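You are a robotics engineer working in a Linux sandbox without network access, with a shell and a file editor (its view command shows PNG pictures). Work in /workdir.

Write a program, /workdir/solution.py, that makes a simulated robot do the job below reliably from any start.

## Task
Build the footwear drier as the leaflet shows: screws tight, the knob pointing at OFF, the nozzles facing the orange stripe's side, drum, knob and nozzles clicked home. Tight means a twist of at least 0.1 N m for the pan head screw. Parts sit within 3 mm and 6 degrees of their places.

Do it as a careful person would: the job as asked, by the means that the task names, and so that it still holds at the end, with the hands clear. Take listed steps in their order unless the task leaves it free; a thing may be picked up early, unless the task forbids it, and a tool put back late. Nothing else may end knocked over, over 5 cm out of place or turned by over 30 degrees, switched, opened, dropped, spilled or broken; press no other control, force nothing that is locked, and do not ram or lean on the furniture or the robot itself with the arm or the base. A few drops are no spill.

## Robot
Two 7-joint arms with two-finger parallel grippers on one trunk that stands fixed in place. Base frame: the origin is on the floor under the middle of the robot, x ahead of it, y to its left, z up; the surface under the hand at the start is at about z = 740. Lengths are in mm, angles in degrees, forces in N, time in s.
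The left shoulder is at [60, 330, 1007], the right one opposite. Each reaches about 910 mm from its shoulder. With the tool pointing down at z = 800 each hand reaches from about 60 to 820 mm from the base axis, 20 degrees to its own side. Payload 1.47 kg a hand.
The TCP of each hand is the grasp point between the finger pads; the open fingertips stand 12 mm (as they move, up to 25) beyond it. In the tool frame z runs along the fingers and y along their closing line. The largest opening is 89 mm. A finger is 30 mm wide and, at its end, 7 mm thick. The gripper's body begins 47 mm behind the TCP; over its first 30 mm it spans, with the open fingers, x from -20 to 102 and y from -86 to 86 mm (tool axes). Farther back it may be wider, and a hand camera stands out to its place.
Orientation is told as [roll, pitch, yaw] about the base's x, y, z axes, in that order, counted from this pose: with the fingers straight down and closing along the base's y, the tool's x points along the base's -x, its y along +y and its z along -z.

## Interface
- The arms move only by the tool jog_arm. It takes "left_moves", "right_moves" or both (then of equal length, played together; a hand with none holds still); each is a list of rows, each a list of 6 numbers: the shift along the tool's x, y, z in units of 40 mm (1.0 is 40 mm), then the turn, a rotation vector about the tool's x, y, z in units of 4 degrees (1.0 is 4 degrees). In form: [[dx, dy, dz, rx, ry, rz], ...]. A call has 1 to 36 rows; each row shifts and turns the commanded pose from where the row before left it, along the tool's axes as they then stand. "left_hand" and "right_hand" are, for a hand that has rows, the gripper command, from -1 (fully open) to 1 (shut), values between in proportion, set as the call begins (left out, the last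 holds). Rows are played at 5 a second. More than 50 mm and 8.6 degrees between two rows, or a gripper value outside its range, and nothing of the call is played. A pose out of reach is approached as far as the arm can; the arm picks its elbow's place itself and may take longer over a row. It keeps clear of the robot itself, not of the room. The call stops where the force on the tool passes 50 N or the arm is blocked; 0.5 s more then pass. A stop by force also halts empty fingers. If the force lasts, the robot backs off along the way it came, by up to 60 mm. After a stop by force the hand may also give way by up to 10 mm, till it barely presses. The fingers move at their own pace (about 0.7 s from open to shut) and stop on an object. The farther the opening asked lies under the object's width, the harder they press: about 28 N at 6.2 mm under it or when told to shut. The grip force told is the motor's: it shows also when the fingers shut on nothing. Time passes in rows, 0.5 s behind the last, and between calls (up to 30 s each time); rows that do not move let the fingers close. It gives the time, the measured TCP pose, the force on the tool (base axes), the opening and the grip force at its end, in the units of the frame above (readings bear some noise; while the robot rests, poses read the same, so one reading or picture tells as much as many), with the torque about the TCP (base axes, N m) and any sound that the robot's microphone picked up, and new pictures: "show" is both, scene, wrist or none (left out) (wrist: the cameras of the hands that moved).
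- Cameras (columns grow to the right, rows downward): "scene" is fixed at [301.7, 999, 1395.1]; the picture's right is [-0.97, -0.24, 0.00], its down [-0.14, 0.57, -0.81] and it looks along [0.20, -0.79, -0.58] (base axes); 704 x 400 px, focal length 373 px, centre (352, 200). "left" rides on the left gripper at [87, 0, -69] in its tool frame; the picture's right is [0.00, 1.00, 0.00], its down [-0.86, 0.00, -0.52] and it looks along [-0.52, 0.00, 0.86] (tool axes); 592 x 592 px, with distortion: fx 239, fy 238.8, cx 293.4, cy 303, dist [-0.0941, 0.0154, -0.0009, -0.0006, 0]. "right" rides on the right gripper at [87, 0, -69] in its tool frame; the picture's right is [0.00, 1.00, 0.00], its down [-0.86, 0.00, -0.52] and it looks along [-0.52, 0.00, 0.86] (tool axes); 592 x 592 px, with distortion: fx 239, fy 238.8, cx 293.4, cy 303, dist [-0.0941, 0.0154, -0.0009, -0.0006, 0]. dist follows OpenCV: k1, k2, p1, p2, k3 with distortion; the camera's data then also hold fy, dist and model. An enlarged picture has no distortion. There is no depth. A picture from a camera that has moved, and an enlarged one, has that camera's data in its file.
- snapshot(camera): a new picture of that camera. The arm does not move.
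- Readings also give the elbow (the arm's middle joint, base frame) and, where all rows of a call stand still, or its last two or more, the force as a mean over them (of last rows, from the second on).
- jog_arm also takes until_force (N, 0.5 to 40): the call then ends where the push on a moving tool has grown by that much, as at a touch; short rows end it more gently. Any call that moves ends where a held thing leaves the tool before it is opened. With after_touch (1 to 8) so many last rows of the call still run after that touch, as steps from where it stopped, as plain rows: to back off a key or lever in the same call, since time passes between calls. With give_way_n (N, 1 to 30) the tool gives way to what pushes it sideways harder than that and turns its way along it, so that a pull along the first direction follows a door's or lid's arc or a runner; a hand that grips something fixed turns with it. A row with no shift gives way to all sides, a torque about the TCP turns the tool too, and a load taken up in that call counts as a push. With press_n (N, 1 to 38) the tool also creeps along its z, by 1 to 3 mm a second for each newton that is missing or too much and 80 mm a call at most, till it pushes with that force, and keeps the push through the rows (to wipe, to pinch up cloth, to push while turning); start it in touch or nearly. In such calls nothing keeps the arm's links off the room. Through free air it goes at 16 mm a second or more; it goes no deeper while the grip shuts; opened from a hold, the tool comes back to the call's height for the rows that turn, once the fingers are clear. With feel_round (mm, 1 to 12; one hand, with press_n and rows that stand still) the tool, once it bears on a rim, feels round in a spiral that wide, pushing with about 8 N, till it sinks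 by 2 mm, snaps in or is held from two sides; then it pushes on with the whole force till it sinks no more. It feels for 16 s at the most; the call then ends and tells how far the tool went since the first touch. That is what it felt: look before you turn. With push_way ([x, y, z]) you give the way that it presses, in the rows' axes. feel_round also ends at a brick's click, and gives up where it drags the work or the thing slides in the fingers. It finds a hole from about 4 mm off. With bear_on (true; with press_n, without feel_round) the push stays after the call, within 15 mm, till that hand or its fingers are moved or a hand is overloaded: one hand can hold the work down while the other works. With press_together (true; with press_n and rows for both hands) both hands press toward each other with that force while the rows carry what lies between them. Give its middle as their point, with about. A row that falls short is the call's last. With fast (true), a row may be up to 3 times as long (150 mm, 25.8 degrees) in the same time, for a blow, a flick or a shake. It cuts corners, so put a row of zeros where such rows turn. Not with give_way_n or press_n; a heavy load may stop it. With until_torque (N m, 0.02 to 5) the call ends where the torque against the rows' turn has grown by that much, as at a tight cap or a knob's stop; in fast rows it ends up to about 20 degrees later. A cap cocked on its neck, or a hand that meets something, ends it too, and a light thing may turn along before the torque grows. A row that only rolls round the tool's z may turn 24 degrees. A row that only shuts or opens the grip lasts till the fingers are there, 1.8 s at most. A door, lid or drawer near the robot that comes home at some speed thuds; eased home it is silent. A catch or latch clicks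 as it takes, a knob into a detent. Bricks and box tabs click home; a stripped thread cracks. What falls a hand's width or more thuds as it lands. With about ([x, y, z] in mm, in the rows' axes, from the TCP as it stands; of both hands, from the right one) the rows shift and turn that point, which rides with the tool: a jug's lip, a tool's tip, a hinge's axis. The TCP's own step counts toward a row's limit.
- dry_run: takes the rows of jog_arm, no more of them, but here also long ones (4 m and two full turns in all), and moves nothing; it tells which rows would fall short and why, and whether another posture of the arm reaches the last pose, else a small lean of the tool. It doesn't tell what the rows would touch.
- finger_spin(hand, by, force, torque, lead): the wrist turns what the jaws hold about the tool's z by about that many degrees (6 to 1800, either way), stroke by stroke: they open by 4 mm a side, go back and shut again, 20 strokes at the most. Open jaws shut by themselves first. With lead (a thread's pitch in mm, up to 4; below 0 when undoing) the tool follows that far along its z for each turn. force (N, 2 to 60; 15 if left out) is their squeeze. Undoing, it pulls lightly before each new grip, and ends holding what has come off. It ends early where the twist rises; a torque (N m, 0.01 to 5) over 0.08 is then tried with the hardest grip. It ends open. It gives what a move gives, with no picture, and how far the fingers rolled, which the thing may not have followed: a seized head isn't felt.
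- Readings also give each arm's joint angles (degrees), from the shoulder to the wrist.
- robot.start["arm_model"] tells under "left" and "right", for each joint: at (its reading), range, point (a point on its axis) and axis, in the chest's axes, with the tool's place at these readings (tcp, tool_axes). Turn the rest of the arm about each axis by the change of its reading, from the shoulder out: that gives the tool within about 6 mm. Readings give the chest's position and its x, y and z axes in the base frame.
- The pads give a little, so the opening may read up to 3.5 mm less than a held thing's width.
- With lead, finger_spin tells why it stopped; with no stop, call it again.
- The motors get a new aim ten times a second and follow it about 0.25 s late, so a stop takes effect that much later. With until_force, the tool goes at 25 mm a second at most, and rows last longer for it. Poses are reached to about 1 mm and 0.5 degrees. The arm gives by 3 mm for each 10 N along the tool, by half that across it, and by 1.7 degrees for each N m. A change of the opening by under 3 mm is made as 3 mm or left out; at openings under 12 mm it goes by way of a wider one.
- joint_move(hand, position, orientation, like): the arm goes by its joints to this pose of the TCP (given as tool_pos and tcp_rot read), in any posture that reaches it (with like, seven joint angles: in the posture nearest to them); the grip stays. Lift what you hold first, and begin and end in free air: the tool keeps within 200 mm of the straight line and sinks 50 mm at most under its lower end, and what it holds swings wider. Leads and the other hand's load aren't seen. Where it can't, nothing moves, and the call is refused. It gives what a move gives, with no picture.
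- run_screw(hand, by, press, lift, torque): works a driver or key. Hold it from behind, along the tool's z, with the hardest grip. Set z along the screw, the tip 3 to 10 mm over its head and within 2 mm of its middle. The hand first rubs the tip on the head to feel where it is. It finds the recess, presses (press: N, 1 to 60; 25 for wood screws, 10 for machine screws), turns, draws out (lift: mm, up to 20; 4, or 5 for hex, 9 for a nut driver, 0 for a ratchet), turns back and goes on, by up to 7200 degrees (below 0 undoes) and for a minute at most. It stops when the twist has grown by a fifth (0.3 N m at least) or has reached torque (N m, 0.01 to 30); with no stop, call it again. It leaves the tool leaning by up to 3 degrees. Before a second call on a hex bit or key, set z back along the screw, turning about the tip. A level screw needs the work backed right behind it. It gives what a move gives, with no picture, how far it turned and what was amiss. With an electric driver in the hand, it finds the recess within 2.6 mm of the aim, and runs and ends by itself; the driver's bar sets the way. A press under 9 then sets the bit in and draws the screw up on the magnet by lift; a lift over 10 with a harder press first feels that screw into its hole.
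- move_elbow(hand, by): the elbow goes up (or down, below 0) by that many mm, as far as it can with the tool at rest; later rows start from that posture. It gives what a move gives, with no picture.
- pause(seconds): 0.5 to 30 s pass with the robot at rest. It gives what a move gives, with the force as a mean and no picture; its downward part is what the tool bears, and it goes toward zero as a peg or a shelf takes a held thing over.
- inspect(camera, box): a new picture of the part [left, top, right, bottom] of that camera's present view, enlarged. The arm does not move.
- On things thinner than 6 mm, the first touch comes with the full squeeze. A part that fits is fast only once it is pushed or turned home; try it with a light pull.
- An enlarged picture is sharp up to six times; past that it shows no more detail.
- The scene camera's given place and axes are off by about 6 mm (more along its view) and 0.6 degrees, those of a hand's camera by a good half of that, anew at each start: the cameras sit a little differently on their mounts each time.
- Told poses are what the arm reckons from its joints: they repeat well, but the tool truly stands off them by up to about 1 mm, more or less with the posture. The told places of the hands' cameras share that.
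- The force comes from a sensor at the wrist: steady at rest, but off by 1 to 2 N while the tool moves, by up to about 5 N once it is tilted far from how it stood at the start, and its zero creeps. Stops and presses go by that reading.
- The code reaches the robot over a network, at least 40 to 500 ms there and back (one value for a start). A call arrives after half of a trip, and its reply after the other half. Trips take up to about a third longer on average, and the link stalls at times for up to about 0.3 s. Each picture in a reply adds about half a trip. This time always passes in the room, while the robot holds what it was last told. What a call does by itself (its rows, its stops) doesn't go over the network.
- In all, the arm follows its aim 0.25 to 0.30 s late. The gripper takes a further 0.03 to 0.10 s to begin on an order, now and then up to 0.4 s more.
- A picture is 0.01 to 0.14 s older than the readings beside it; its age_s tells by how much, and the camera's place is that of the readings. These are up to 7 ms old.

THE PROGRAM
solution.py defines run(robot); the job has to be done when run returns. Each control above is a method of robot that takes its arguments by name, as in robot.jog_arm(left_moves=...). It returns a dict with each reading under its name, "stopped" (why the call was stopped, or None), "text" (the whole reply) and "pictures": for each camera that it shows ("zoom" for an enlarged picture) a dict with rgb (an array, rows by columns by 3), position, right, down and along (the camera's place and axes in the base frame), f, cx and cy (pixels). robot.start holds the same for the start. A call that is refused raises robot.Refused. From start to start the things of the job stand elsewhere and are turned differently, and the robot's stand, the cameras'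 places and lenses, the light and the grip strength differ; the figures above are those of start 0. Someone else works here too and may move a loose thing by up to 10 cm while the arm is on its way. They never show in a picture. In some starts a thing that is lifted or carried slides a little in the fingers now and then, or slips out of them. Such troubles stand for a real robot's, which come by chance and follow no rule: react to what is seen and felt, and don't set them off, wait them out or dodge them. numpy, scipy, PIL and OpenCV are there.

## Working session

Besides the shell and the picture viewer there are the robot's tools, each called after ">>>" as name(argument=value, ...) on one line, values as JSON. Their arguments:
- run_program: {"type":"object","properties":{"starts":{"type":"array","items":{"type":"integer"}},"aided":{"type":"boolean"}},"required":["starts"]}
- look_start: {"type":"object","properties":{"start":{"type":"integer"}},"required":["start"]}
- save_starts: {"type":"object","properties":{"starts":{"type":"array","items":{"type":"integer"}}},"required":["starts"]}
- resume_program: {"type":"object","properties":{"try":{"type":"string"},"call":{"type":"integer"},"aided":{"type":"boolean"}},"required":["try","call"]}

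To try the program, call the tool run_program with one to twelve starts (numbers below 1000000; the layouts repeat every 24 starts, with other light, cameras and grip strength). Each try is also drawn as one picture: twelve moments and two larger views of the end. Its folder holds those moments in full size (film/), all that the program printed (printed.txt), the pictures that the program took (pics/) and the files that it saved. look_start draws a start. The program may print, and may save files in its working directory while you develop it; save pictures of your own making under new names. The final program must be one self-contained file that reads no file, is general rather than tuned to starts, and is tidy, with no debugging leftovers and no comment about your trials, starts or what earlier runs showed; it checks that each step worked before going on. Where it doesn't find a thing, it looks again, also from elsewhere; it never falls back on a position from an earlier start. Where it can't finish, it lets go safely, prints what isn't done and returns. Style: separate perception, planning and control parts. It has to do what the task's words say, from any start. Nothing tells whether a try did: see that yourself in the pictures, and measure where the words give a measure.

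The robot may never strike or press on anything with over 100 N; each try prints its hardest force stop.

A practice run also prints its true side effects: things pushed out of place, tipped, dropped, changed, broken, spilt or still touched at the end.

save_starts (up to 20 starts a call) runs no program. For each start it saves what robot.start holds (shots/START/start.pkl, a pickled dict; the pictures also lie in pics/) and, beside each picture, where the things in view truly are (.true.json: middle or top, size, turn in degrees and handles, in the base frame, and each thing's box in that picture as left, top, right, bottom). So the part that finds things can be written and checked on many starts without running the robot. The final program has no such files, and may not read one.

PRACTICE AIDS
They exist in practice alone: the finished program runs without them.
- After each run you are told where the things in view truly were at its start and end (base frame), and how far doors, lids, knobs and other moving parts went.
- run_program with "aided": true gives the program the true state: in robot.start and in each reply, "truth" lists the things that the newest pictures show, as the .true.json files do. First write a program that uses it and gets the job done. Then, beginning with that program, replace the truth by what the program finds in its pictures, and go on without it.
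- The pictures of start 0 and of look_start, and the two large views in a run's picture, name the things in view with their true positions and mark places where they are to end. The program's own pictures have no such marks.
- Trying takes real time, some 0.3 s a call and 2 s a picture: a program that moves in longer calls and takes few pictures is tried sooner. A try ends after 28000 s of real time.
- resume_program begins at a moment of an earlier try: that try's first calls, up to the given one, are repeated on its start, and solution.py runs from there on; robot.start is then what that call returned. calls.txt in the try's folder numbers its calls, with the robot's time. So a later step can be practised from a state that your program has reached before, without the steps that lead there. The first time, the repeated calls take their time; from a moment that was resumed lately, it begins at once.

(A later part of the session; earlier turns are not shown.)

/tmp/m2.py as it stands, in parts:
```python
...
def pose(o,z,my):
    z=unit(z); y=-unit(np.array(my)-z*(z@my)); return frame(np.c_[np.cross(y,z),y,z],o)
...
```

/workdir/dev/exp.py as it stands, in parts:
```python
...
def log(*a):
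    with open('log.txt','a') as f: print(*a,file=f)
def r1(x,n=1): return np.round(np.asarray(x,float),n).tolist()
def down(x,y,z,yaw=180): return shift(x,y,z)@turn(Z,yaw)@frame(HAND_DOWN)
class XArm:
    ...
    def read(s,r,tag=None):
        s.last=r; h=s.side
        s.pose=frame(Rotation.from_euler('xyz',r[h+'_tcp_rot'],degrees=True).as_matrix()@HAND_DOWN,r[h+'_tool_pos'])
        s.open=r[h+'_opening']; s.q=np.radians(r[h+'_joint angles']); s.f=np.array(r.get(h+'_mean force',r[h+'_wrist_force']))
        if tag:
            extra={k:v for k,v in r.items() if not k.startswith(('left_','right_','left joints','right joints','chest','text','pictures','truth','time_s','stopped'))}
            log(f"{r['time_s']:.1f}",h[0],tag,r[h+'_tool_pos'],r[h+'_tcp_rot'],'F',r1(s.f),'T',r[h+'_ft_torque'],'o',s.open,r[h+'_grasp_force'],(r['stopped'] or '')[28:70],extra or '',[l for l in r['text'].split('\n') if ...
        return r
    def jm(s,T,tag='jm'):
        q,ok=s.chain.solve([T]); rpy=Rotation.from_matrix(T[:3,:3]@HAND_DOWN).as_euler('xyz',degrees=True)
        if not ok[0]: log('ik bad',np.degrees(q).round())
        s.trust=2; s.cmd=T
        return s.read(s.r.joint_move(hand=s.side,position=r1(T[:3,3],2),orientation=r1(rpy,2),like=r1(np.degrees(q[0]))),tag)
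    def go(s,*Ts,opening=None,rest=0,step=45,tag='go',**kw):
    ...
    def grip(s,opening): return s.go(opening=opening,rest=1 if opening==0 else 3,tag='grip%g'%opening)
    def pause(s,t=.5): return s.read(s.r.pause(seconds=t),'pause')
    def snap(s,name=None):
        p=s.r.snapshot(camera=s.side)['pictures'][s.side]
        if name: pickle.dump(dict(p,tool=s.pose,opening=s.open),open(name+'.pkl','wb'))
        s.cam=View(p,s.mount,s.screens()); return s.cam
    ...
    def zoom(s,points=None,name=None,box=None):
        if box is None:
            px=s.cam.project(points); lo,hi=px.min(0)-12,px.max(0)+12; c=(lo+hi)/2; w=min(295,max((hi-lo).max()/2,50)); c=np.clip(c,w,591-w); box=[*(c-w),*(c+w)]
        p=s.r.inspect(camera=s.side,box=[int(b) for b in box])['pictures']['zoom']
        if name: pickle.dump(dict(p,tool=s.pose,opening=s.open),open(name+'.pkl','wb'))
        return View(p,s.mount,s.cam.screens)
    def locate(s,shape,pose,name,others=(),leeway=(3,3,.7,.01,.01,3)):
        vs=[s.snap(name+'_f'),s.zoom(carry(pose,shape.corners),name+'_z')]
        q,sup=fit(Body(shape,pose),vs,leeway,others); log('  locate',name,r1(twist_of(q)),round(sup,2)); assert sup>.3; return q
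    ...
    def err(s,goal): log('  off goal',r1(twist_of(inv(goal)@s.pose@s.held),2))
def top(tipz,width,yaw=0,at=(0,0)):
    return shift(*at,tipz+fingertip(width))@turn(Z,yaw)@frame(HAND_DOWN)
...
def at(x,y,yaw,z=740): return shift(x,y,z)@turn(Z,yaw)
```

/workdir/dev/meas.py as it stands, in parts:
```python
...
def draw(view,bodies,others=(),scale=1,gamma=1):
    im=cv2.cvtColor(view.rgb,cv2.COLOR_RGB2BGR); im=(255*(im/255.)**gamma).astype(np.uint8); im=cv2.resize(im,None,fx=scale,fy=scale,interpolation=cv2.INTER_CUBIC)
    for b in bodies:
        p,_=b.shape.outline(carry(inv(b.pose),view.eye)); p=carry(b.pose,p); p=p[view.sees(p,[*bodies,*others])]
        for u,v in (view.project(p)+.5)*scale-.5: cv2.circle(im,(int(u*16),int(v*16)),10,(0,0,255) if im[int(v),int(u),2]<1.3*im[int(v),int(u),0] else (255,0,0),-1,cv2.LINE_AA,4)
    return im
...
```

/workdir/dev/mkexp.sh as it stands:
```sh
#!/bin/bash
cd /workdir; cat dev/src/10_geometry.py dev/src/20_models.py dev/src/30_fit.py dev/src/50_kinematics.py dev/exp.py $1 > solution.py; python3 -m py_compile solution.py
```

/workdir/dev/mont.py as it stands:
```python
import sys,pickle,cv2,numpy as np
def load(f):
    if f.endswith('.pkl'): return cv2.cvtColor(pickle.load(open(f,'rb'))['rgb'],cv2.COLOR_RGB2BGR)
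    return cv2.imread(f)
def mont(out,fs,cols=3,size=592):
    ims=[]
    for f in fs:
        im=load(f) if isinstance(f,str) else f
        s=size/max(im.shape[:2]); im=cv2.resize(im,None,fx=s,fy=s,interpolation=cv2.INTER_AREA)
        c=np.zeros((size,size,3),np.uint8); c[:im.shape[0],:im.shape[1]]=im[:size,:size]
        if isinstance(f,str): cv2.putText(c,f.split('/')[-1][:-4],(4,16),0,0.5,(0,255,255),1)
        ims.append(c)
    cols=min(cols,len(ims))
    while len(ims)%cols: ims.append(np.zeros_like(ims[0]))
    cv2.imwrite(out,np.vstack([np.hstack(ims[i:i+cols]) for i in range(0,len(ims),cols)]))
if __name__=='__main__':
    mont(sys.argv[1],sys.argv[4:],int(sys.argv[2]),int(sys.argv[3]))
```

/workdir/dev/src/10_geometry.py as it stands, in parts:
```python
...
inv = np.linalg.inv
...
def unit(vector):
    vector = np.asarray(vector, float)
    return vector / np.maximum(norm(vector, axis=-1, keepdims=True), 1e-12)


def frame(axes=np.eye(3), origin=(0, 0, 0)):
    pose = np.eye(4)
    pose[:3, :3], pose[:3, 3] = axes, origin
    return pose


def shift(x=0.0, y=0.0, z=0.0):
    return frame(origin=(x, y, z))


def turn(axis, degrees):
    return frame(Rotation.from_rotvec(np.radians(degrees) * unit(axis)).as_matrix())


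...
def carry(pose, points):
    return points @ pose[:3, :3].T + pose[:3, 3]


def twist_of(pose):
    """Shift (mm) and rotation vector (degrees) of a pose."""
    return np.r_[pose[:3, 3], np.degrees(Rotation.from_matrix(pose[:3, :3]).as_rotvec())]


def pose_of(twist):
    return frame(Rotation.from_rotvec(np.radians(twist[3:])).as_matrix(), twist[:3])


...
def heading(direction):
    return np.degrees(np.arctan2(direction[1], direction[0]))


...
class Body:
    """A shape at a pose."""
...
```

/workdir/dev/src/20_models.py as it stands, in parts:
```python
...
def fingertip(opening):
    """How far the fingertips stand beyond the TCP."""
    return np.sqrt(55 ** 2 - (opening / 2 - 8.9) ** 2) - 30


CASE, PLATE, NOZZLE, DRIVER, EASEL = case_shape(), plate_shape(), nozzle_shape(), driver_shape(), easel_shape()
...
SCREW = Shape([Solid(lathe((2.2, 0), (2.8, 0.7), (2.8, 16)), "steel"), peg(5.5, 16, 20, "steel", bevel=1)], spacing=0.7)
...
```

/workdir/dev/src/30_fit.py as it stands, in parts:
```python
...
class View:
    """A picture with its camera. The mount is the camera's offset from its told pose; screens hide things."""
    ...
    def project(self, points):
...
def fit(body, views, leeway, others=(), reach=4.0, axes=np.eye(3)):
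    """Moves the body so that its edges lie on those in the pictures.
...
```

```bash
cd /workdir && sed 's/\["left joints allow.*//' runs/015_start0/log.txt | cut -c1-420
```

```text
283.4 l jm [599.4, 190.4, 900.2] [-0.2, -0.1, 92.2] F [-0.1, 0.0, -0.2] T [0.02, -0.03, 0.0] o 78.4 0.0   
287.7 l desc [599.3, 190.7, 804.6] [0.2, -0.1, 92.1] F [-0.5, 0.2, -0.3] T [-0.03, -0.08, 0.0] o 20.0 0.1   
289.0 l grip0 [599.0, 190.8, 804.7] [0.3, -0.1, 92.2] F [-1.1, 0.3, -0.1] T [-0.01, -0.06, 0.07] o 4.1 26.2   
291.7 l drag [518.0, 185.8, 807.7] [0.5, -0.2, 90.6] F [1.9, -0.0, 2.6] T [0.08, 0.32, 0.34] o 4.1 26.1   
293.6 l grip20 [517.6, 185.5, 807.7] [0.3, -0.3, 90.8] F [-0.2, 0.1, -0.4] T [-0.01, -0.03, 0.0] o 20.0 0.0  {'heard': 'thud'} 
  locate case [600.6, 128.2, 738.4, -0.0, -0.0, 90.2] 0.56
299.6 l jm [407.4, 289.8, 999.8] [0.1, 0.1, -171.5] F [-0.3, 0.2, -0.2] T [-0.02, -0.05, 0.0] o 20.0 0.1   
moved [ 98.8 -15.7]
  locate timer [505.7, 272.6, 739.7, 0.0, 0.0, 99.0] 0.74
306.8 l go! [506.5, 273.8, 812.8] [0.5, -0.2, -171.5] F [-0.5, 0.2, -0.2] T [-0.02, -0.08, 0.0] o 54.0 0.4 : the force on the tool passed its limit a {'stops so far': '1, the hardest at 50 N'} 
307.9 l desc [507.0, 273.7, 812.8] [0.4, -0.2, -171.6] F [-1.1, 0.5, 1.1] T [-0.04, -0.04, -0.03] o 54.0 0.0 : the force on the tool changed by as much {'stops so far': '1, the hardest at 50 N'} 
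309.2 l grip0 [507.3, 273.8, 812.2] [0.4, -0.1, -171.6] F [-0.3, 0.0, 0.3] T [0.0, -0.05, -0.01] o 6.0 26.8  {'stops so far': '1, the hardest at 50 N'} 
311.1 l lift [507.0, 273.3, 922.7] [0.4, -0.2, -171.6] F [-0.5, 0.2, -0.6] T [-0.02, -0.05, -0.01] o 6.0 26.6  {'stops so far': '1, the hardest at 50 N'} 
314.3 l jm [650.6, 129.0, 999.5] [0.6, 0.0, 179.4] F [-0.3, 0.1, -0.5] T [-0.02, -0.05, -0.01] o 6.0 27.3  {'stops so far': '1, the hardest at 50 N'} 
316.4 l over [650.5, 129.3, 838.0] [0.6, 0.0, 179.5] F [-0.0, -0.2, -1.3] T [0.02, -0.03, 0.0] o 6.0 26.5  {'stops so far': '1, the hardest at 50 N'} 
  held timer_in [1.91, -0.34, -1.24, 0.0, 0.0, -0.0] 0.57
  base timer_in [600.79, 128.42, 739.74, -0.0, -0.01, 90.04] 0.54
  off goal [-0.01, -0.03, 12.26, -0.09, 0.2, 0.01]
321.6 l press5 [650.4, 130.4, 828.0] [0.6, 0.0, 179.5] F [-2.3, -0.1, 3.7] T [0.01, 0.07, 0.0] o 6.0 26.6  {'stops so far': '1, the hardest at 50 N'} 
  off goal [1.09, -1.93, 8.96, -0.09, 0.2, 0.01]
324.8 l press10 [649.7, 130.0, 819.8] [0.5, 0.9, 179.5] F [-3.2, 0.4, 5.6] T [-0.02, -0.09, 0.0] o 6.0 27.3 : it sank and bears again, or is held from {'the left tool went since the first touch': [-0.6, -0.3, -8.0], 'stops so far': '1, the hardest at 50 N'} 
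77.0, 1255.9]
left joints allow a turn about the tool's z of: [220.0, -180.0]
the left tool went since the first touch: [-0.6, -0.3, -8.0]
chest position: [-0.0, 0.0, 1007.1]
chest axes: [[1.0, 0.0, 0.0], [0.0, 1.0, 0.0], [0.0, 0.0, 1.0]]
stops so far: 1, the hardest at 50 N
stopped in row 3 (left hand): it sank and bears again, or is held from two sides; the commanded pose is now the measured one
  off goal [0.8, -2.35, 0.77, -0.99, 0.11, 0.01]
329.5 l press6 [650.0, 129.8, 819.8] [0.4, 0.9, 179.5] F [-3.0, 1.2, 5.2] T [0.04, -0.01, -0.02] o 6.0 26.5  {'stops so far': '1, the hardest at 50 N'} 
  off goal [0.73, -2.65, 0.77, -0.99, 0.01, 0.01]
331.1 l press10 [649.8, 129.8, 819.7] [0.5, 1.1, 179.5] F [-3.6, 1.4, 8.2] T [0.06, 0.06, -0.01] o 6.0 26.9  {'stops so far': '1, the hardest at 50 N'} 
  off goal [0.6, -2.7, 0.68, -1.19, 0.11, 0.01]
333.2 l grip48 [649.7, 129.8, 819.6] [0.4, 1.1, 179.5] F [-0.4, 0.2, 0.1] T [0.0, -0.06, 0.0] o 47.6 0.1  {'stops so far': '1, the hardest at 50 N'} 
  locate timer_done [648.7, 129.6, 748.4, 1.0, 0.1, 90.7] 0.71
  rel [1.13, 0.11, 0.63, 0.71, -0.58, 0.64]
336.7 l pause [648.4, 130.4, 893.3] [0.4, 1.1, 179.5] F [-0.5, -0.2, 0.2] T [0.03, -0.1, 0.0] o 47.6 0.1  {'stops so far': '1, the hardest at 50 N'} 
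340.3 l jm [649.8, 411.3, 1000.2] [-0.1, 0.1, 178.6] F [-0.1, 0.2, -0.2] T [-0.02, -0.03, 0.0] o 47.6 0.1  {'stops so far': '1, the hardest at 50 N'} 
  locate plate [651.0, 457.0, 740.2, 0.0, 0.0, 178.5] 0.81
347.0 l desc [649.6, 412.0, 771.9] [-0.1, 0.1, 178.6] F [-0.4, 0.2, -0.1] T [-0.02, -0.06, 0.0] o 51.7 0.0  {'stops so far': '1, the hardest at 50 N'} 
348.3 l grip0 [649.5, 412.0, 772.0] [-0.1, 0.1, 178.6] F [-0.5, 0.2, 0.1] T [0.04, -0.05, -0.01] o 37.9 27.9  {'stops so far': '1, the hardest at 50 N'} 
350.2 l lift [649.5, 411.7, 881.8] [0.1, 0.1, 178.6] F [-0.6, 0.1, -2.3] T [-0.11, -0.06, -0.01] o 37.9 27.6  {'stops so far': '1, the hardest at 50 N'} 
353.6 l jm [555.4, 128.1, 1000.6] [0.2, 0.0, 90.2] F [-0.4, 0.6, -2.9] T [-0.08, 0.04, 0.0] o 37.9 28.4  {'stops so far': '1, the hardest at 50 N'} 
355.7 l over [555.7, 129.2, 853.2] [-0.3, 0.1, 90.3] F [-0.3, 0.1, -3.1] T [-0.08, -0.01, 0.0] o 37.9 28.1  {'stops so far': '1, the hardest at 50 N'} 
  held plate_in [-0.63, -0.28, -0.06, -0.01, 0.01, 0.0] 0.8
  base plate_in [600.79, 128.75, 739.73, -0.0, -0.01, 90.18] 1.0
  off goal [-0.41, 0.28, 22.73, 0.03, 0.01, 0.01]
362.1 l press6 [556.2, 128.0, 824.1] [-0.3, 0.1, 90.4] F [-0.9, 0.6, 1.3] T [0.0, -0.15, 0.07] o 37.9 27.7  {'stops so far': '1, the hardest at 50 N'} 
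  off goal [-0.23, -0.83, 0.79, -0.17, 0.01, 0.11]
363.8 l press10 [556.3, 127.9, 824.0] [-0.1, 0.1, 90.3] F [-2.7, 0.8, 7.0] T [-0.02, -0.09, 0.18] o 37.9 27.7  {'stops so far': '1, the hardest at 50 N'} 
  off goal [-0.41, -0.82, 0.53, 0.03, 0.01, 0.01]
365.6 l grip46 [556.1, 128.0, 824.2] [-0.1, 0.1, 90.3] F [-0.3, 0.2, -0.6] T [-0.01, -0.04, 0.0] o 45.6 0.0  {'stops so far': '1, the hardest at 50 N'} 
  locate plate_done [601.5, 128.5, 792.4, -0.0, 0.1, 90.3] 0.81
  rel [-0.27, -0.68, 0.65, 0.05, 0.07, 0.15]
369.0 l pause [555.9, 128.4, 897.8] [0.4, 0.2, 90.3] F [0.0, 0.3, -0.3] T [-0.04, -0.01, 0.0] o 45.6 0.0  {'stops so far': '1, the hardest at 50 N'} 
```

View /workdir/runs/015_start0/film.png

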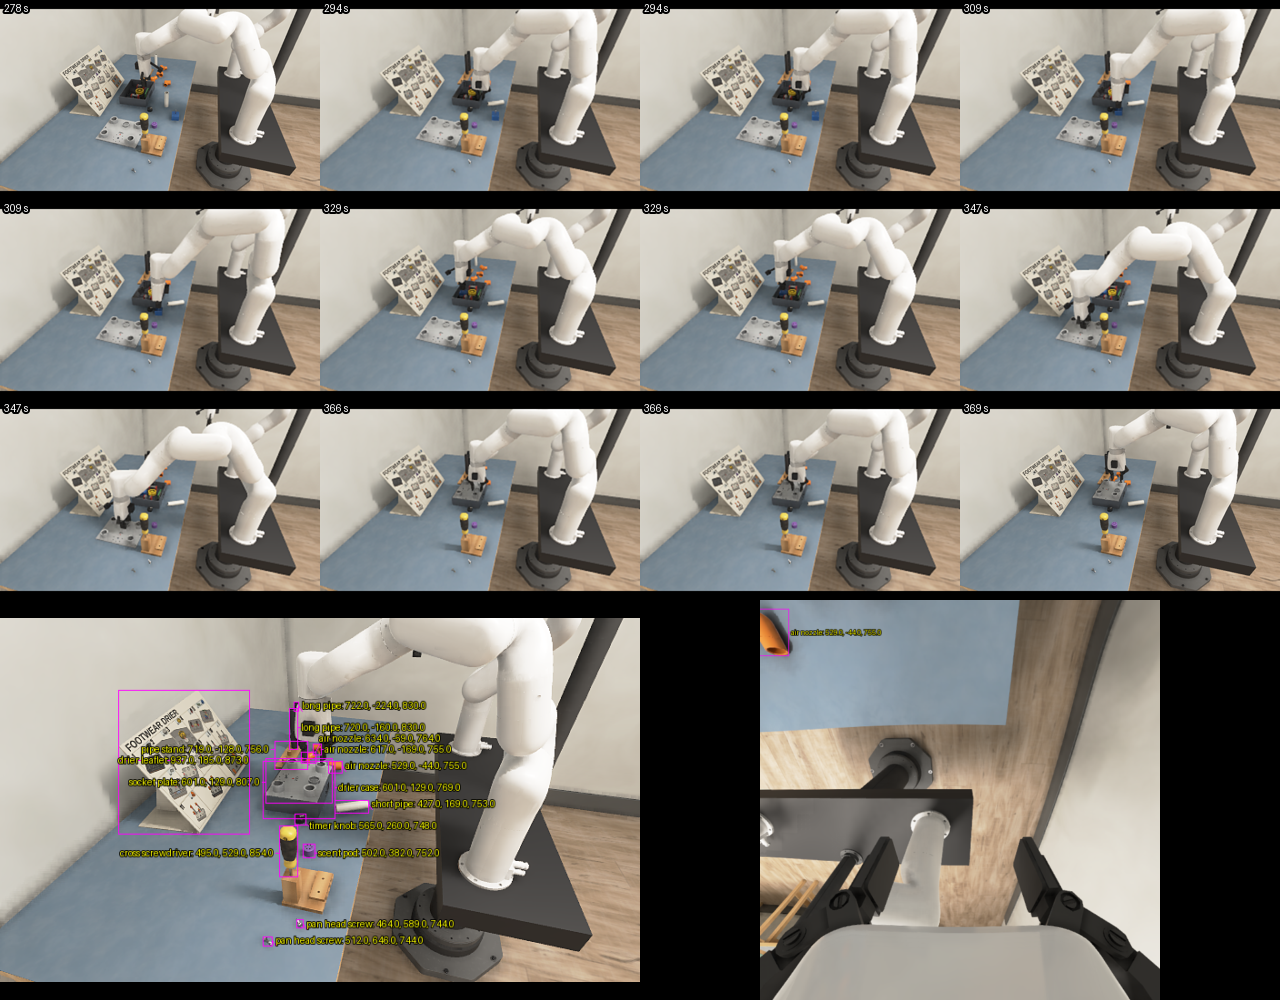

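```bash
cd /workdir && tail -2 runs/015_start0/calls.txt && cat >> dev/exp.py <<'E'
def tool(z,y,tipat,width,dx=0,depth=0):
    """tool pose whose pad point (x=dx, depth behind the tip) lies at tipat"""
    z=unit(z); y=unit(y-z*(y@z)); x=np.cross(y,z)
    return frame(np.c_[x,y,z],np.asarray(tipat)-x*dx-z*(fingertip(width)-depth))
def lay(shape,R,x,y,z=740):
    p=carry(R,shape.corners); c=carry(R,shape.centre); return shift(x-c[0],y-c[1],z-p[:,2].min())@R
def search(L,shape,R,x,y,name,n=12,lee=(3,3,.5,.01,.01,15),others=()):
    p0=lay(shape,R,x,y); vs=[L.snap(name+'_f'),L.zoom(carry(p0,shape.centre)+np.array([(a,b,c) for a in(-1,1) for b in(-1,1) for c in (-1,1)])*shape.radius,name+'_z')]
    res=[fit(Body(shape,lay(shape,turn(Z,a)@R,x,y)),vs[1:],lee,others) for a in np.arange(0,360,360/n)]
    q,s=max(res,key=lambda r:r[1]); q,s=fit(Body(shape,q),vs,lee,others,reach=2); log('  search',name,r1(twist_of(q)),r1(q[:3,2],3),round(s,2),sorted(round(r[1],2) for r in res)[-4:]); return q
E
cat > /tmp/e5.py <<'E'
def run(robot):
    L=XArm(robot,'left'); P=Body(PLATE,at(601.5,128.5,90.3,792))
    L.go(shift(z=1050-L.pose[2,3])@L.pose); L.jm(down(500,680,1050,180)); L.go(down(500,680,850,180),opening=24,rest=3)
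    S=search(L,SCREW,turn(Y,79),512,646,'s1')
    head=carry(S,np.array([0,0,18.])); ax=S[:3,2]; side=unit(np.cross(ax,Z))
    T=tool(-Z,side,[*head[:2],741.0],11)
    if T[1,0]<0: T=T@turn(Z,180)
    L.go(shift(z=80)@T,rest=2); S=search(L,SCREW,S@shift(*-inv(S)[:3,3]*0),*carry(S,SCREW.centre)[:2],'s1b',n=1) if 0 else L.locate(SCREW,S,'s1b',leeway=(2,2,.4,.01,.01,5))
    head=carry(S,np.array([0,0,18.])); T[:2,3]=head[:2]
    L.go(shift(z=10)@T); L.go(T,until_force=5,rest=2,tag='desc'); L.grip(0); h=inv(L.pose)@S; z0=L.pose[2,3]
    L.go(shift(z=60)@L.pose,rest=2,tag='lift'); L.held=h; L.shape=SCREW
    vs=[L.snap('s1h_f'),L.zoom(carry(L.pose@h,SCREW.corners),'s1h_z')]
    q,s=fit(Body(SCREW,L.pose@h),vs,[1,.5,1,3,5,3],axes=L.pose[:3,:3],reach=2); log(' held',r1(twist_of(inv(L.pose)@q@inv(h)),2),s)
    S2=lay(SCREW,turn(Z,190)@turn(Y,79),720,450); T=S2@inv(h)
    L.go(shift(z=1050-L.pose[2,3])@L.pose); L.jm(shift(z=1000-T[2,3])@T); L.go(shift(z=10)@T); L.go(shift(z=.5)@T,until_force=4,rest=1,tag='down'); L.grip(24); L.go(shift(z=70)@L.pose,rest=2)
    S=search(L,SCREW,turn(Y,79),720,450,'s2'); log('  want',r1(twist_of(S2)))
    L.pause()
    head=carry(S,np.array([0,0,18.])); ax=S[:3,2]; a=-unit(ax*[1,1,0]); th=np.radians(55); z=a*np.sin(th)-Z*np.cos(th)
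    def G(head):
        T=tool(z,np.cross(Z,a),[*head[:2],740.8],11,dx=-15)
        if T[2,0]<0: T=tool(z,-np.cross(Z,a),[*head[:2],740.8],11,dx=-15)
        return T
    T=G(head)
    L.go(shift(z=120)@L.pose); L.jm(shift(z=150)@T); L.go(shift(z=25)@T,rest=2)
    S=L.locate(SCREW,S,'s2b',leeway=(2,2,.4,.01,.01,5)); T=G(carry(S,np.array([0,0,18.])))
    L.go(shift(z=8)@T); L.go(T,until_force=4,rest=2,tag='desc'); L.grip(0); h=inv(L.pose)@S
    L.go(shift(z=60)@L.pose,rest=2,tag='lift')
    vs=[L.snap('s2h_f'),L.zoom(carry(L.pose@h,SCREW.corners),'s2h_z')]
    q,s=fit(Body(SCREW,L.pose@h),vs,[1,.5,1,3,5,3],axes=L.pose[:3,:3],reach=2); log(' held',r1(twist_of(inv(L.pose)@q@inv(h)),2),s,r1(twist_of(inv(L.pose)@q),3))
    L.pause()
E
dev/mkexp.sh /tmp/e5.py
```

```text
273 367.8 s inspect
274 369.0 s pause
```

>>> resume_program(try="015_start0", call=274)

```text
start 0: the program ran to its end; ended at 416 s after 35 calls; force stops 1, the hardest at 50 N; side effects: bd screw0 is still touched; picture: runs/016_start0/film.png
truly, at the start (base frame, mm): drier case middle [693.0, 137.0, 769.0], turned 93.0 degrees; blower motor middle [554.0, 74.0, 755.0], turned -84.0 degrees; clockwork timer middle [407.0, 290.0, 771.0], turned 99.0 degrees; air filter middle [451.0, 46.0, 760.0], turned -29.0 degrees; heater block middle [532.0, 156.0, 760.0], turned 17.0 degrees; heater block middle [416.0, -130.0, 760.0], turned -77.0 degrees; socket plate middle [650.0, 458.0, 755.0], turned 179.0 degrees; scent pod middle [502.0, 382.0, 752.0], turned -112.0 degrees; long pipe middle [722.0, -224.0, 830.0], turned -88.0 degrees; long pipe middle [720.0, -160.0, 830.0], turned -88.0 degrees; short pipe middle [700.0, -347.0, 790.0], turned 9.0 degrees; short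 pipe middle [480.0, 195.0, 790.0], turned 31.0 degrees; blower drum middle [403.0, 202.0, 748.0], turned -160.0 degrees; pan head screw middle [512.0, 646.0, 744.0], turned 103.0 degrees; pan head screw middle [464.0, 589.0, 744.0], turned -103.0 degrees; timer knob middle [565.0, 260.0, 748.0], turned 122.0 degrees
truly, at the end (base frame, mm): drier case middle [601.0, 129.0, 769.0], turned 91.0 degrees; socket plate middle [601.0, 129.0, 807.0], turned 91.0 degrees; long pipe middle [722.0, -224.0, 830.0], turned -88.0 degrees; long pipe middle [720.0, -160.0, 830.0], turned -88.0 degrees; short pipe middle [700.0, -347.0, 790.0], turned 9.0 degrees; short pipe middle [427.0, 169.0, 753.0], turned 116.0 degrees; pan head screw middle [721.0, 450.0, 804.0], turned -50.0 degrees; pan head screw middle [464.0, 589.0, 744.0], turned -103.0 degrees; air nozzle middle [529.0, -44.0, 755.0], turned 73.0 degrees; air nozzle middle [634.0, -59.0, 764.0], turned -37.0 degrees; air nozzle middle [617.0, -169.0, 755.0], turned -16.0 degrees; air nozzle middle [616.0, -285.0, 755.0], turned -163.0 degrees; cross screwdriver middle [496.0, 530.0, 854.0], turned -107.0 degrees; tool stand middle [468.0, 500.0, 782.0], turned -90.0 degrees; drier leaflet middle [937.0, 185.0, 873.0], turned -85.0 degrees
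```

```bash
cd /workdir && cat > dev/lg.sh <<'E'
#!/bin/bash
sed "s/\[\"left joints allow.*//; s/\[\"right joints allow.*//; s/{'stops so far': '[^']*'}//" $1/log.txt | cut -c1-${2:-260}
E
chmod +x dev/lg.sh; dev/lg.sh runs/016_start0; cat > dev/pm.py <<'E'
import sys,pickle,cv2,numpy as np
out,cols,size=sys.argv[1],int(sys.argv[2]),int(sys.argv[3]); d=sys.argv[4]
ims=[]
for n in sys.argv[5:]:
    im=cv2.cvtColor(pickle.load(open(f'{d}/{n}.pkl','rb'))['rgb'],cv2.COLOR_RGB2BGR); im=cv2.resize(im,(size,size),interpolation=cv2.INTER_AREA); cv2.putText(im,n,(4,16),0,.5,(0,255,255),1); ims.append(im)
while len(ims)%cols: ims.append(ims[0]*0)
cv2.imwrite(out,np.vstack([np.hstack(ims[i:i+cols]) for i in range(0,len(ims),cols)]))
E
python3 dev/pm.py /tmp/a.png 3 450 runs/016_start0 s1_z s1h_z s2_z s2b_f s2b_z s2h_z
```

```text
373.3 l jm [500.7, 678.8, 1049.8] [0.2, -0.1, 179.8] F [-0.4, -0.1, -0.3] T [0.02, -0.06, 0.0] o 45.6 0.1   
  search s1 [503.3, 649.0, 742.4, 15.2, 78.0, -18.4] [0.91, -0.368, 0.191] 0.7 [0.5, 0.51, 0.59, 0.8]
  locate s1b [503.8, 648.5, 742.2, 12.8, 78.3, -15.6] 0.66
385.4 l desc [520.7, 642.7, 766.2] [-0.1, -0.2, -21.9] F [-0.4, 0.2, -0.2] T [-0.02, -0.08, 0.0] o 23.7 0.0   
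386.5 l grip0 [520.7, 642.7, 766.3] [-0.1, -0.2, -21.9] F [-0.4, 0.2, -0.2] T [-0.02, -0.08, 0.0] o 10.4 27.3   
388.0 l lift [520.9, 642.4, 826.4] [-0.1, -0.2, -21.9] F [-0.5, -0.0, -0.2] T [0.02, -0.07, 0.0] o 10.4 28.2   
 held [-0.56, -0.18, 0.26, -0.83, 0.5, 2.76] 0.7550519478412536
393.4 l jm [712.0, 448.3, 999.8] [-0.1, -0.3, -173.1] F [-0.3, 0.3, 0.0] T [-0.04, -0.06, 0.01] o 10.4 28.1   
396.5 l down [712.3, 448.7, 767.0] [-0.1, -0.2, -173.1] F [-0.6, 0.1, -0.5] T [-0.01, -0.11, 0.0] o 10.4 27.9   
398.0 l grip24 [712.3, 448.7, 767.1] [-0.1, -0.2, -173.1] F [-0.6, 0.1, -0.4] T [-0.03, -0.09, 0.0] o 23.7 0.1   
  search s2 [731.0, 449.0, 742.1, 113.6, 1.7, -137.8] [-0.981, -0.03, 0.191] 0.65 [0.41, 0.48, 0.49, 0.75]
  want [729.7, 451.7, 742.6, 109.4, 9.6, -132.7]
401.2 l pause [712.6, 448.8, 837.6] [-0.1, -0.2, -173.1] F [-0.3, 0.1, -0.3] T [-0.02, -0.07, 0.0] o 23.7 0.0   
407.0 l jm [701.6, 447.7, 917.3] [0.0, 55.0, -178.3] F [-0.9, -0.1, -0.9] T [-0.04, -0.18, 0.02] o 23.7 0.1   
  locate s2b [730.9, 450.0, 741.9, 112.5, 3.9, -136.5] 0.69
411.4 l desc [701.6, 448.6, 767.2] [0.0, 55.0, -178.2] F [-1.0, -0.6, -0.7] T [0.01, -0.14, 0.08] o 23.7 0.0   
412.7 l grip0 [701.6, 448.7, 767.2] [0.0, 55.0, -178.2] F [-1.0, -0.7, -0.6] T [0.01, -0.15, 0.08] o 10.8 27.7   
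414.2 l lift [701.7, 448.1, 827.3] [0.0, 55.0, -178.3] F [-1.2, -0.6, -0.7] T [-0.01, -0.17, 0.04] o 10.8 27.1   
 held [0.5, 0.67, 0.82, 2.32, -1.84, -1.08] 0.7061881141761084 [-4.683, -1.215, 39.204, -1.946, -157.716, -6.32]
415.8 l pause [701.7, 448.2, 827.2] [0.0, 55.0, -178.3] F [-1.0, -0.2, -0.9] T [0.0, -0.17, 0.03] o 10.8 27.7   
```

View /tmp/a.png

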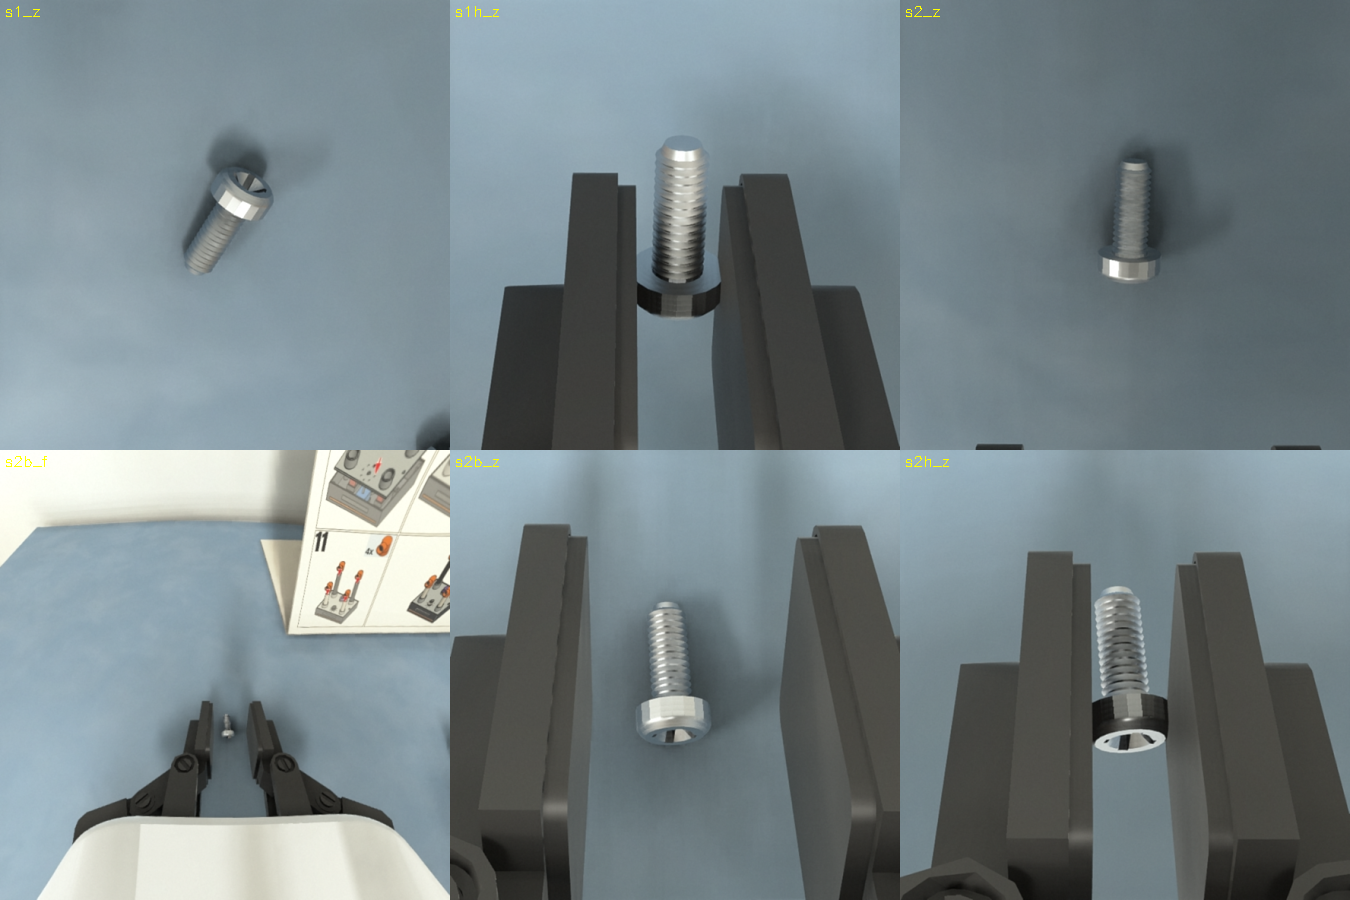

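```bash
cd /workdir && tail -1 runs/016_start0/calls.txt && cat > /tmp/e6.py <<'E'
def run(robot):
    L=XArm(robot,'left'); P=Body(PLATE,at(601.5,128.5,90.3,792)); C=Body(CASE,at(601,128.6,90.2))
    L.held=pose_of(np.array([-4.683, -1.215, 39.204, -1.946, -157.716, -6.32])); L.shape=SCREW
    def goal(z):
        g=P.pose@shift(96,0,z); T=g@inv(L.held); return g@turn(Z,90.3-heading(T[:3,0]))
    T=goal(6+12)@inv(L.held)
    L.go(shift(z=120)@L.pose); L.jm(shift(z=120)@T); L.go(T,rest=3,tag='over')
    load=Body(SCREW,L.pose@L.held)
    vs=[L.snap('in_f'),L.zoom(np.vstack([carry(load.pose,SCREW.corners),carry(goal(0),SCREW.corners)]),'in_z')]
    q,s=fit(load,vs,[1,.5,1,3,3,3],axes=L.pose[:3,:3],reach=2); log(' held',r1(twist_of(inv(L.pose)@q@inv(L.held)),2),s); L.held=inv(L.pose)@q
    p,s=fit(P,vs,[2,2,.5,.02,.02,1],[Body(SCREW,q)],reach=3); log(' plate',r1(twist_of(p),2),s); P.pose=p
    L.go(goal(8)@inv(L.held),rest=2,tag='at'); L.err(goal(0)); L.snap('in2_f'); L.zoom(carry(goal(4),SCREW.corners*1.3),'in2_z')
    L.pause()
    L.go(goal(-6)@inv(L.held),until_force=2,step=2,rest=1,tag='in'); L.err(goal(0)); L.snap('in3_f'); L.zoom(carry(goal(0),SCREW.corners*1.3),'in3_z')
    L.grip(20); L.snap(); L.zoom(carry(goal(-3),SCREW.corners*1.3),'in4_z')
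    L.go(shift(z=30)@L.pose,rest=2); q=L.locate(SCREW,goal(-3),'in5',[P],(1,1,4,3,3,.1)); log(r1(twist_of(inv(P.pose)@q)))
    L.pause()
    L.go(shift(z=1050-L.pose[2,3])@L.pose)
    D=at(496,530,0,752)
    T=D@top(205-42,33.6,200)
    L.jm(shift(z=130)@T); L.go(shift(z=70)@T,opening=55,rest=3); D=L.locate(DRIVER,D,'d',leeway=(3,3,2,1.5,1.5,.1))
    T=D@top(205-42,33.6,200); L.go(shift(z=50)@T); L.go(T,until_force=8,rest=1,tag='desc'); L.grip(0); L.held=inv(L.pose)@D; L.shape=DRIVER
    L.go(L.pose@shift(z=-120),step=20,rest=3,tag='lift'); L.snap('dh_f'); L.zoom(carry(L.pose@L.held,DRIVER.corners),'dh_z')
    L.pause()
E
dev/mkexp.sh /tmp/e6.py
```

```text
309 415.8 s pause
```

>>> resume_program(try="016_start0", call=309)

```text
start 0: the program ran to its end; ended at 448 s after 31 calls; force stops 0; side effects: bd driver is still touched; picture: runs/017_start0/film.png
truly, at the start (base frame, mm): drier case middle [693.0, 137.0, 769.0], turned 93.0 degrees; blower motor middle [554.0, 74.0, 755.0], turned -84.0 degrees; clockwork timer middle [407.0, 290.0, 771.0], turned 99.0 degrees; air filter middle [451.0, 46.0, 760.0], turned -29.0 degrees; heater block middle [532.0, 156.0, 760.0], turned 17.0 degrees; heater block middle [416.0, -130.0, 760.0], turned -77.0 degrees; socket plate middle [650.0, 458.0, 755.0], turned 179.0 degrees; scent pod middle [502.0, 382.0, 752.0], turned -112.0 degrees; long pipe middle [722.0, -224.0, 830.0], turned -88.0 degrees; long pipe middle [720.0, -160.0, 830.0], turned -88.0 degrees; short pipe middle [700.0, -347.0, 790.0], turned 9.0 degrees; short pipe middle [480.0, 195.0, 790.0], turned 31.0 degrees; blower drum middle [403.0, 202.0, 748.0], turned -160.0 degrees; pan head screw middle [512.0,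 646.0, 744.0], turned 103.0 degrees; pan head screw middle [464.0, 589.0, 744.0], turned -103.0 degrees; timer knob middle [565.0, 260.0, 748.0], turned 122.0 degrees
truly, at the end (base frame, mm): drier case middle [601.0, 129.0, 769.0], turned 91.0 degrees; clockwork timer middle [649.0, 130.0, 779.0], turned 91.0 degrees; socket plate middle [601.0, 129.0, 807.0], turned 91.0 degrees; scent pod middle [502.0, 382.0, 752.0], turned -112.0 degrees; long pipe middle [722.0, -224.0, 830.0], turned -88.0 degrees; short pipe middle [700.0, -347.0, 790.0], turned 9.0 degrees; short pipe middle [427.0, 169.0, 753.0], turned 116.0 degrees; pan head screw middle [600.0, 219.0, 801.0], turned 46.0 degrees; pan head screw middle [464.0, 589.0, 744.0], turned -103.0 degrees; timer knob middle [565.0, 260.0, 748.0], turned 122.0 degrees; air nozzle middle [529.0, -44.0, 755.0], turned 73.0 degrees; air nozzle middle [634.0, -59.0, 764.0], turned -37.0 degrees; air nozzle middle [617.0, -169.0, 755.0], turned -16.0 degrees; air nozzle middle [616.0, -285.0, 755.0], turned -163.0 degrees; cross screwdriver middle [496.0, 533.0, 974.0], turned -107.0 degrees; tool stand middle [467.0, 501.0, 782.0], turned -90.0 degrees
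```

```bash
cd /workdir && dev/lg.sh runs/017_start0; python3 dev/pm.py /tmp/a.png 4 380 runs/017_start0 in_f in_z in2_z in3_z in4_z in5_z d_f dh_f
```

```text
420.3 l jm [598.3, 243.1, 964.6] [4.9, -22.2, -89.7] F [-0.4, -0.2, -0.3] T [0.0, -0.13, 0.01] o 10.8 27.9   
422.2 l over [598.4, 244.3, 844.6] [4.9, -22.3, -89.7] F [-0.2, -0.2, -1.0] T [0.02, -0.13, 0.01] o 10.8 28.0   
 held [-1.85, 0.27, -0.33, -1.14, 0.66, 0.85] 0.7188173328015782
 plate [601.2, 128.06, 792.58, 0.01, -0.03, 90.33] 0.7071928559221041
424.0 l at [598.0, 244.9, 834.3] [3.9, -22.5, -89.8] F [-0.3, -0.2, -0.6] T [0.01, -0.14, 0.0] o 10.8 28.2   
  off goal [-0.38, -0.15, 8.09, 0.28, 0.25, 0.03]
425.6 l pause [598.1, 245.0, 834.4] [3.9, -22.5, -89.8] F [-0.4, -0.2, -0.4] T [0.01, -0.11, 0.0] o 10.8 27.5   
427.0 l in [598.1, 245.2, 832.2] [3.9, -22.5, -89.8] F [-0.4, 0.2, -0.1] T [-0.04, -0.16, 0.01] o 10.8 27.5 : the force on the tool changed by as much  
  off goal [-0.67, -0.04, 5.99, 0.28, 0.25, 0.03]
429.0 l grip20 [598.1, 245.2, 832.2] [3.9, -22.5, -89.8] F [-0.5, 0.1, -0.3] T [-0.04, -0.18, 0.02] o 19.6 0.2   
  locate in5 [602.3, 224.2, 789.6, 5.9, -2.0, -88.1] 0.52
[96.1, -1.6, -3.0, 3.9, -7.9, -178.3]
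432.4 l pause [598.3, 244.7, 862.0] [3.6, -22.5, -89.7] F [-0.7, -0.2, -0.9] T [-0.04, -0.2, 0.03] o 19.6 0.1   
436.8 l jm [496.2, 530.8, 1069.2] [0.1, -0.1, -159.7] F [0.1, -0.1, -0.2] T [0.01, 0.0, -0.01] o 19.6 0.1   
  locate d [493.3, 528.7, 746.9, -1.5, 0.4, 0.0] 0.59
442.7 l desc [495.0, 533.9, 933.9] [1.3, -0.8, -159.8] F [-0.1, 0.0, -0.5] T [0.01, -0.04, 0.0] o 54.5 0.0   
444.0 l grip0 [495.0, 533.9, 934.2] [1.3, -0.8, -159.8] F [-0.0, -0.1, -0.6] T [0.03, -0.02, 0.0] o 31.6 27.9   
446.6 l lift [495.3, 536.7, 1054.2] [1.3, -0.8, -159.8] F [-0.7, 0.1, -1.2] T [-0.02, -0.1, 0.0] o 31.6 27.9   
448.2 l pause [495.3, 536.7, 1054.2] [1.3, -0.8, -159.8] F [-0.6, 0.2, -1.5] T [-0.01, -0.1, 0.0] o 31.6 28.2   
```

View /tmp/a.png

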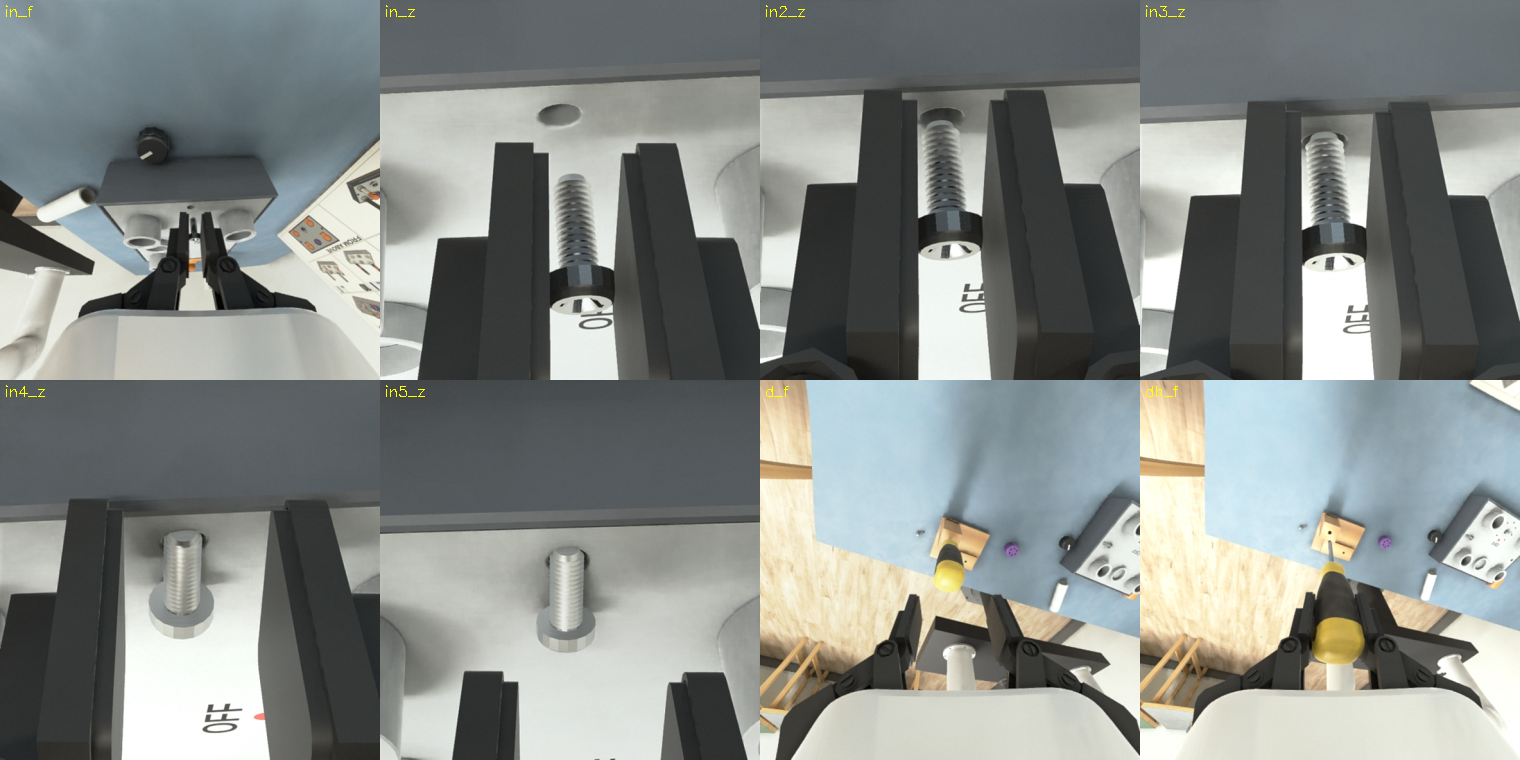

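```bash
cd /workdir && cat > /tmp/t.py <<'E'
exec(open('/workdir/dev/meas.py').read()); exec(open('/workdir/dev/src/20_models.py').read())
M=np.load('/workdir/dev/mountL.npy')
h=pose_of(np.array([-4.683, -1.215, 39.204, -1.946, -157.716, -6.32]))
ims=[]
for d,n in (('016','s2h_z'),('017','in_z'),('017','in3_z')):
    p=pickle.load(open(f'/workdir/runs/{d}_start0/{n}.pkl','rb')); v=View(p,M); T=p['tool']
    print(np.round(twist_of(inv(T)@v.pose),2),p['f'],p['opening'])
    b=Body(SCREW,T@h); im=draw(v,[b],scale=1)
    # warp to common tool-frame plane y,z at x=-8
    g=np.mgrid[0:600,0:500].astype(float); ray=unit([-.69,0,.72]); up=np.cross(Y,ray)
    P=np.array([-8,0,30])+((g[1]-250)/16)[...,None]*Y-((g[0]-300)/16)[...,None]*up
    px=v.project(carry(T,P)).astype(np.float32); ims.append(cv2.remap(im,px[...,0],px[...,1],cv2.INTER_LINEAR))
cv2.imwrite('/tmp/a.png',np.hstack(ims))
E
OPENBLAS_NUM_THREADS=1 python3 /tmp/t.py
```

```text
[ 88.24  -5.16 -70.22 -24.69 -24.51  87.53] 1377.1 10.8
[ 86.79  -4.38 -70.34 -24.62 -24.61  87.57] 1387.6 10.8
[ 86.98  -4.36 -70.52 -24.63 -24.67  87.54] 1379.8 10.8
```

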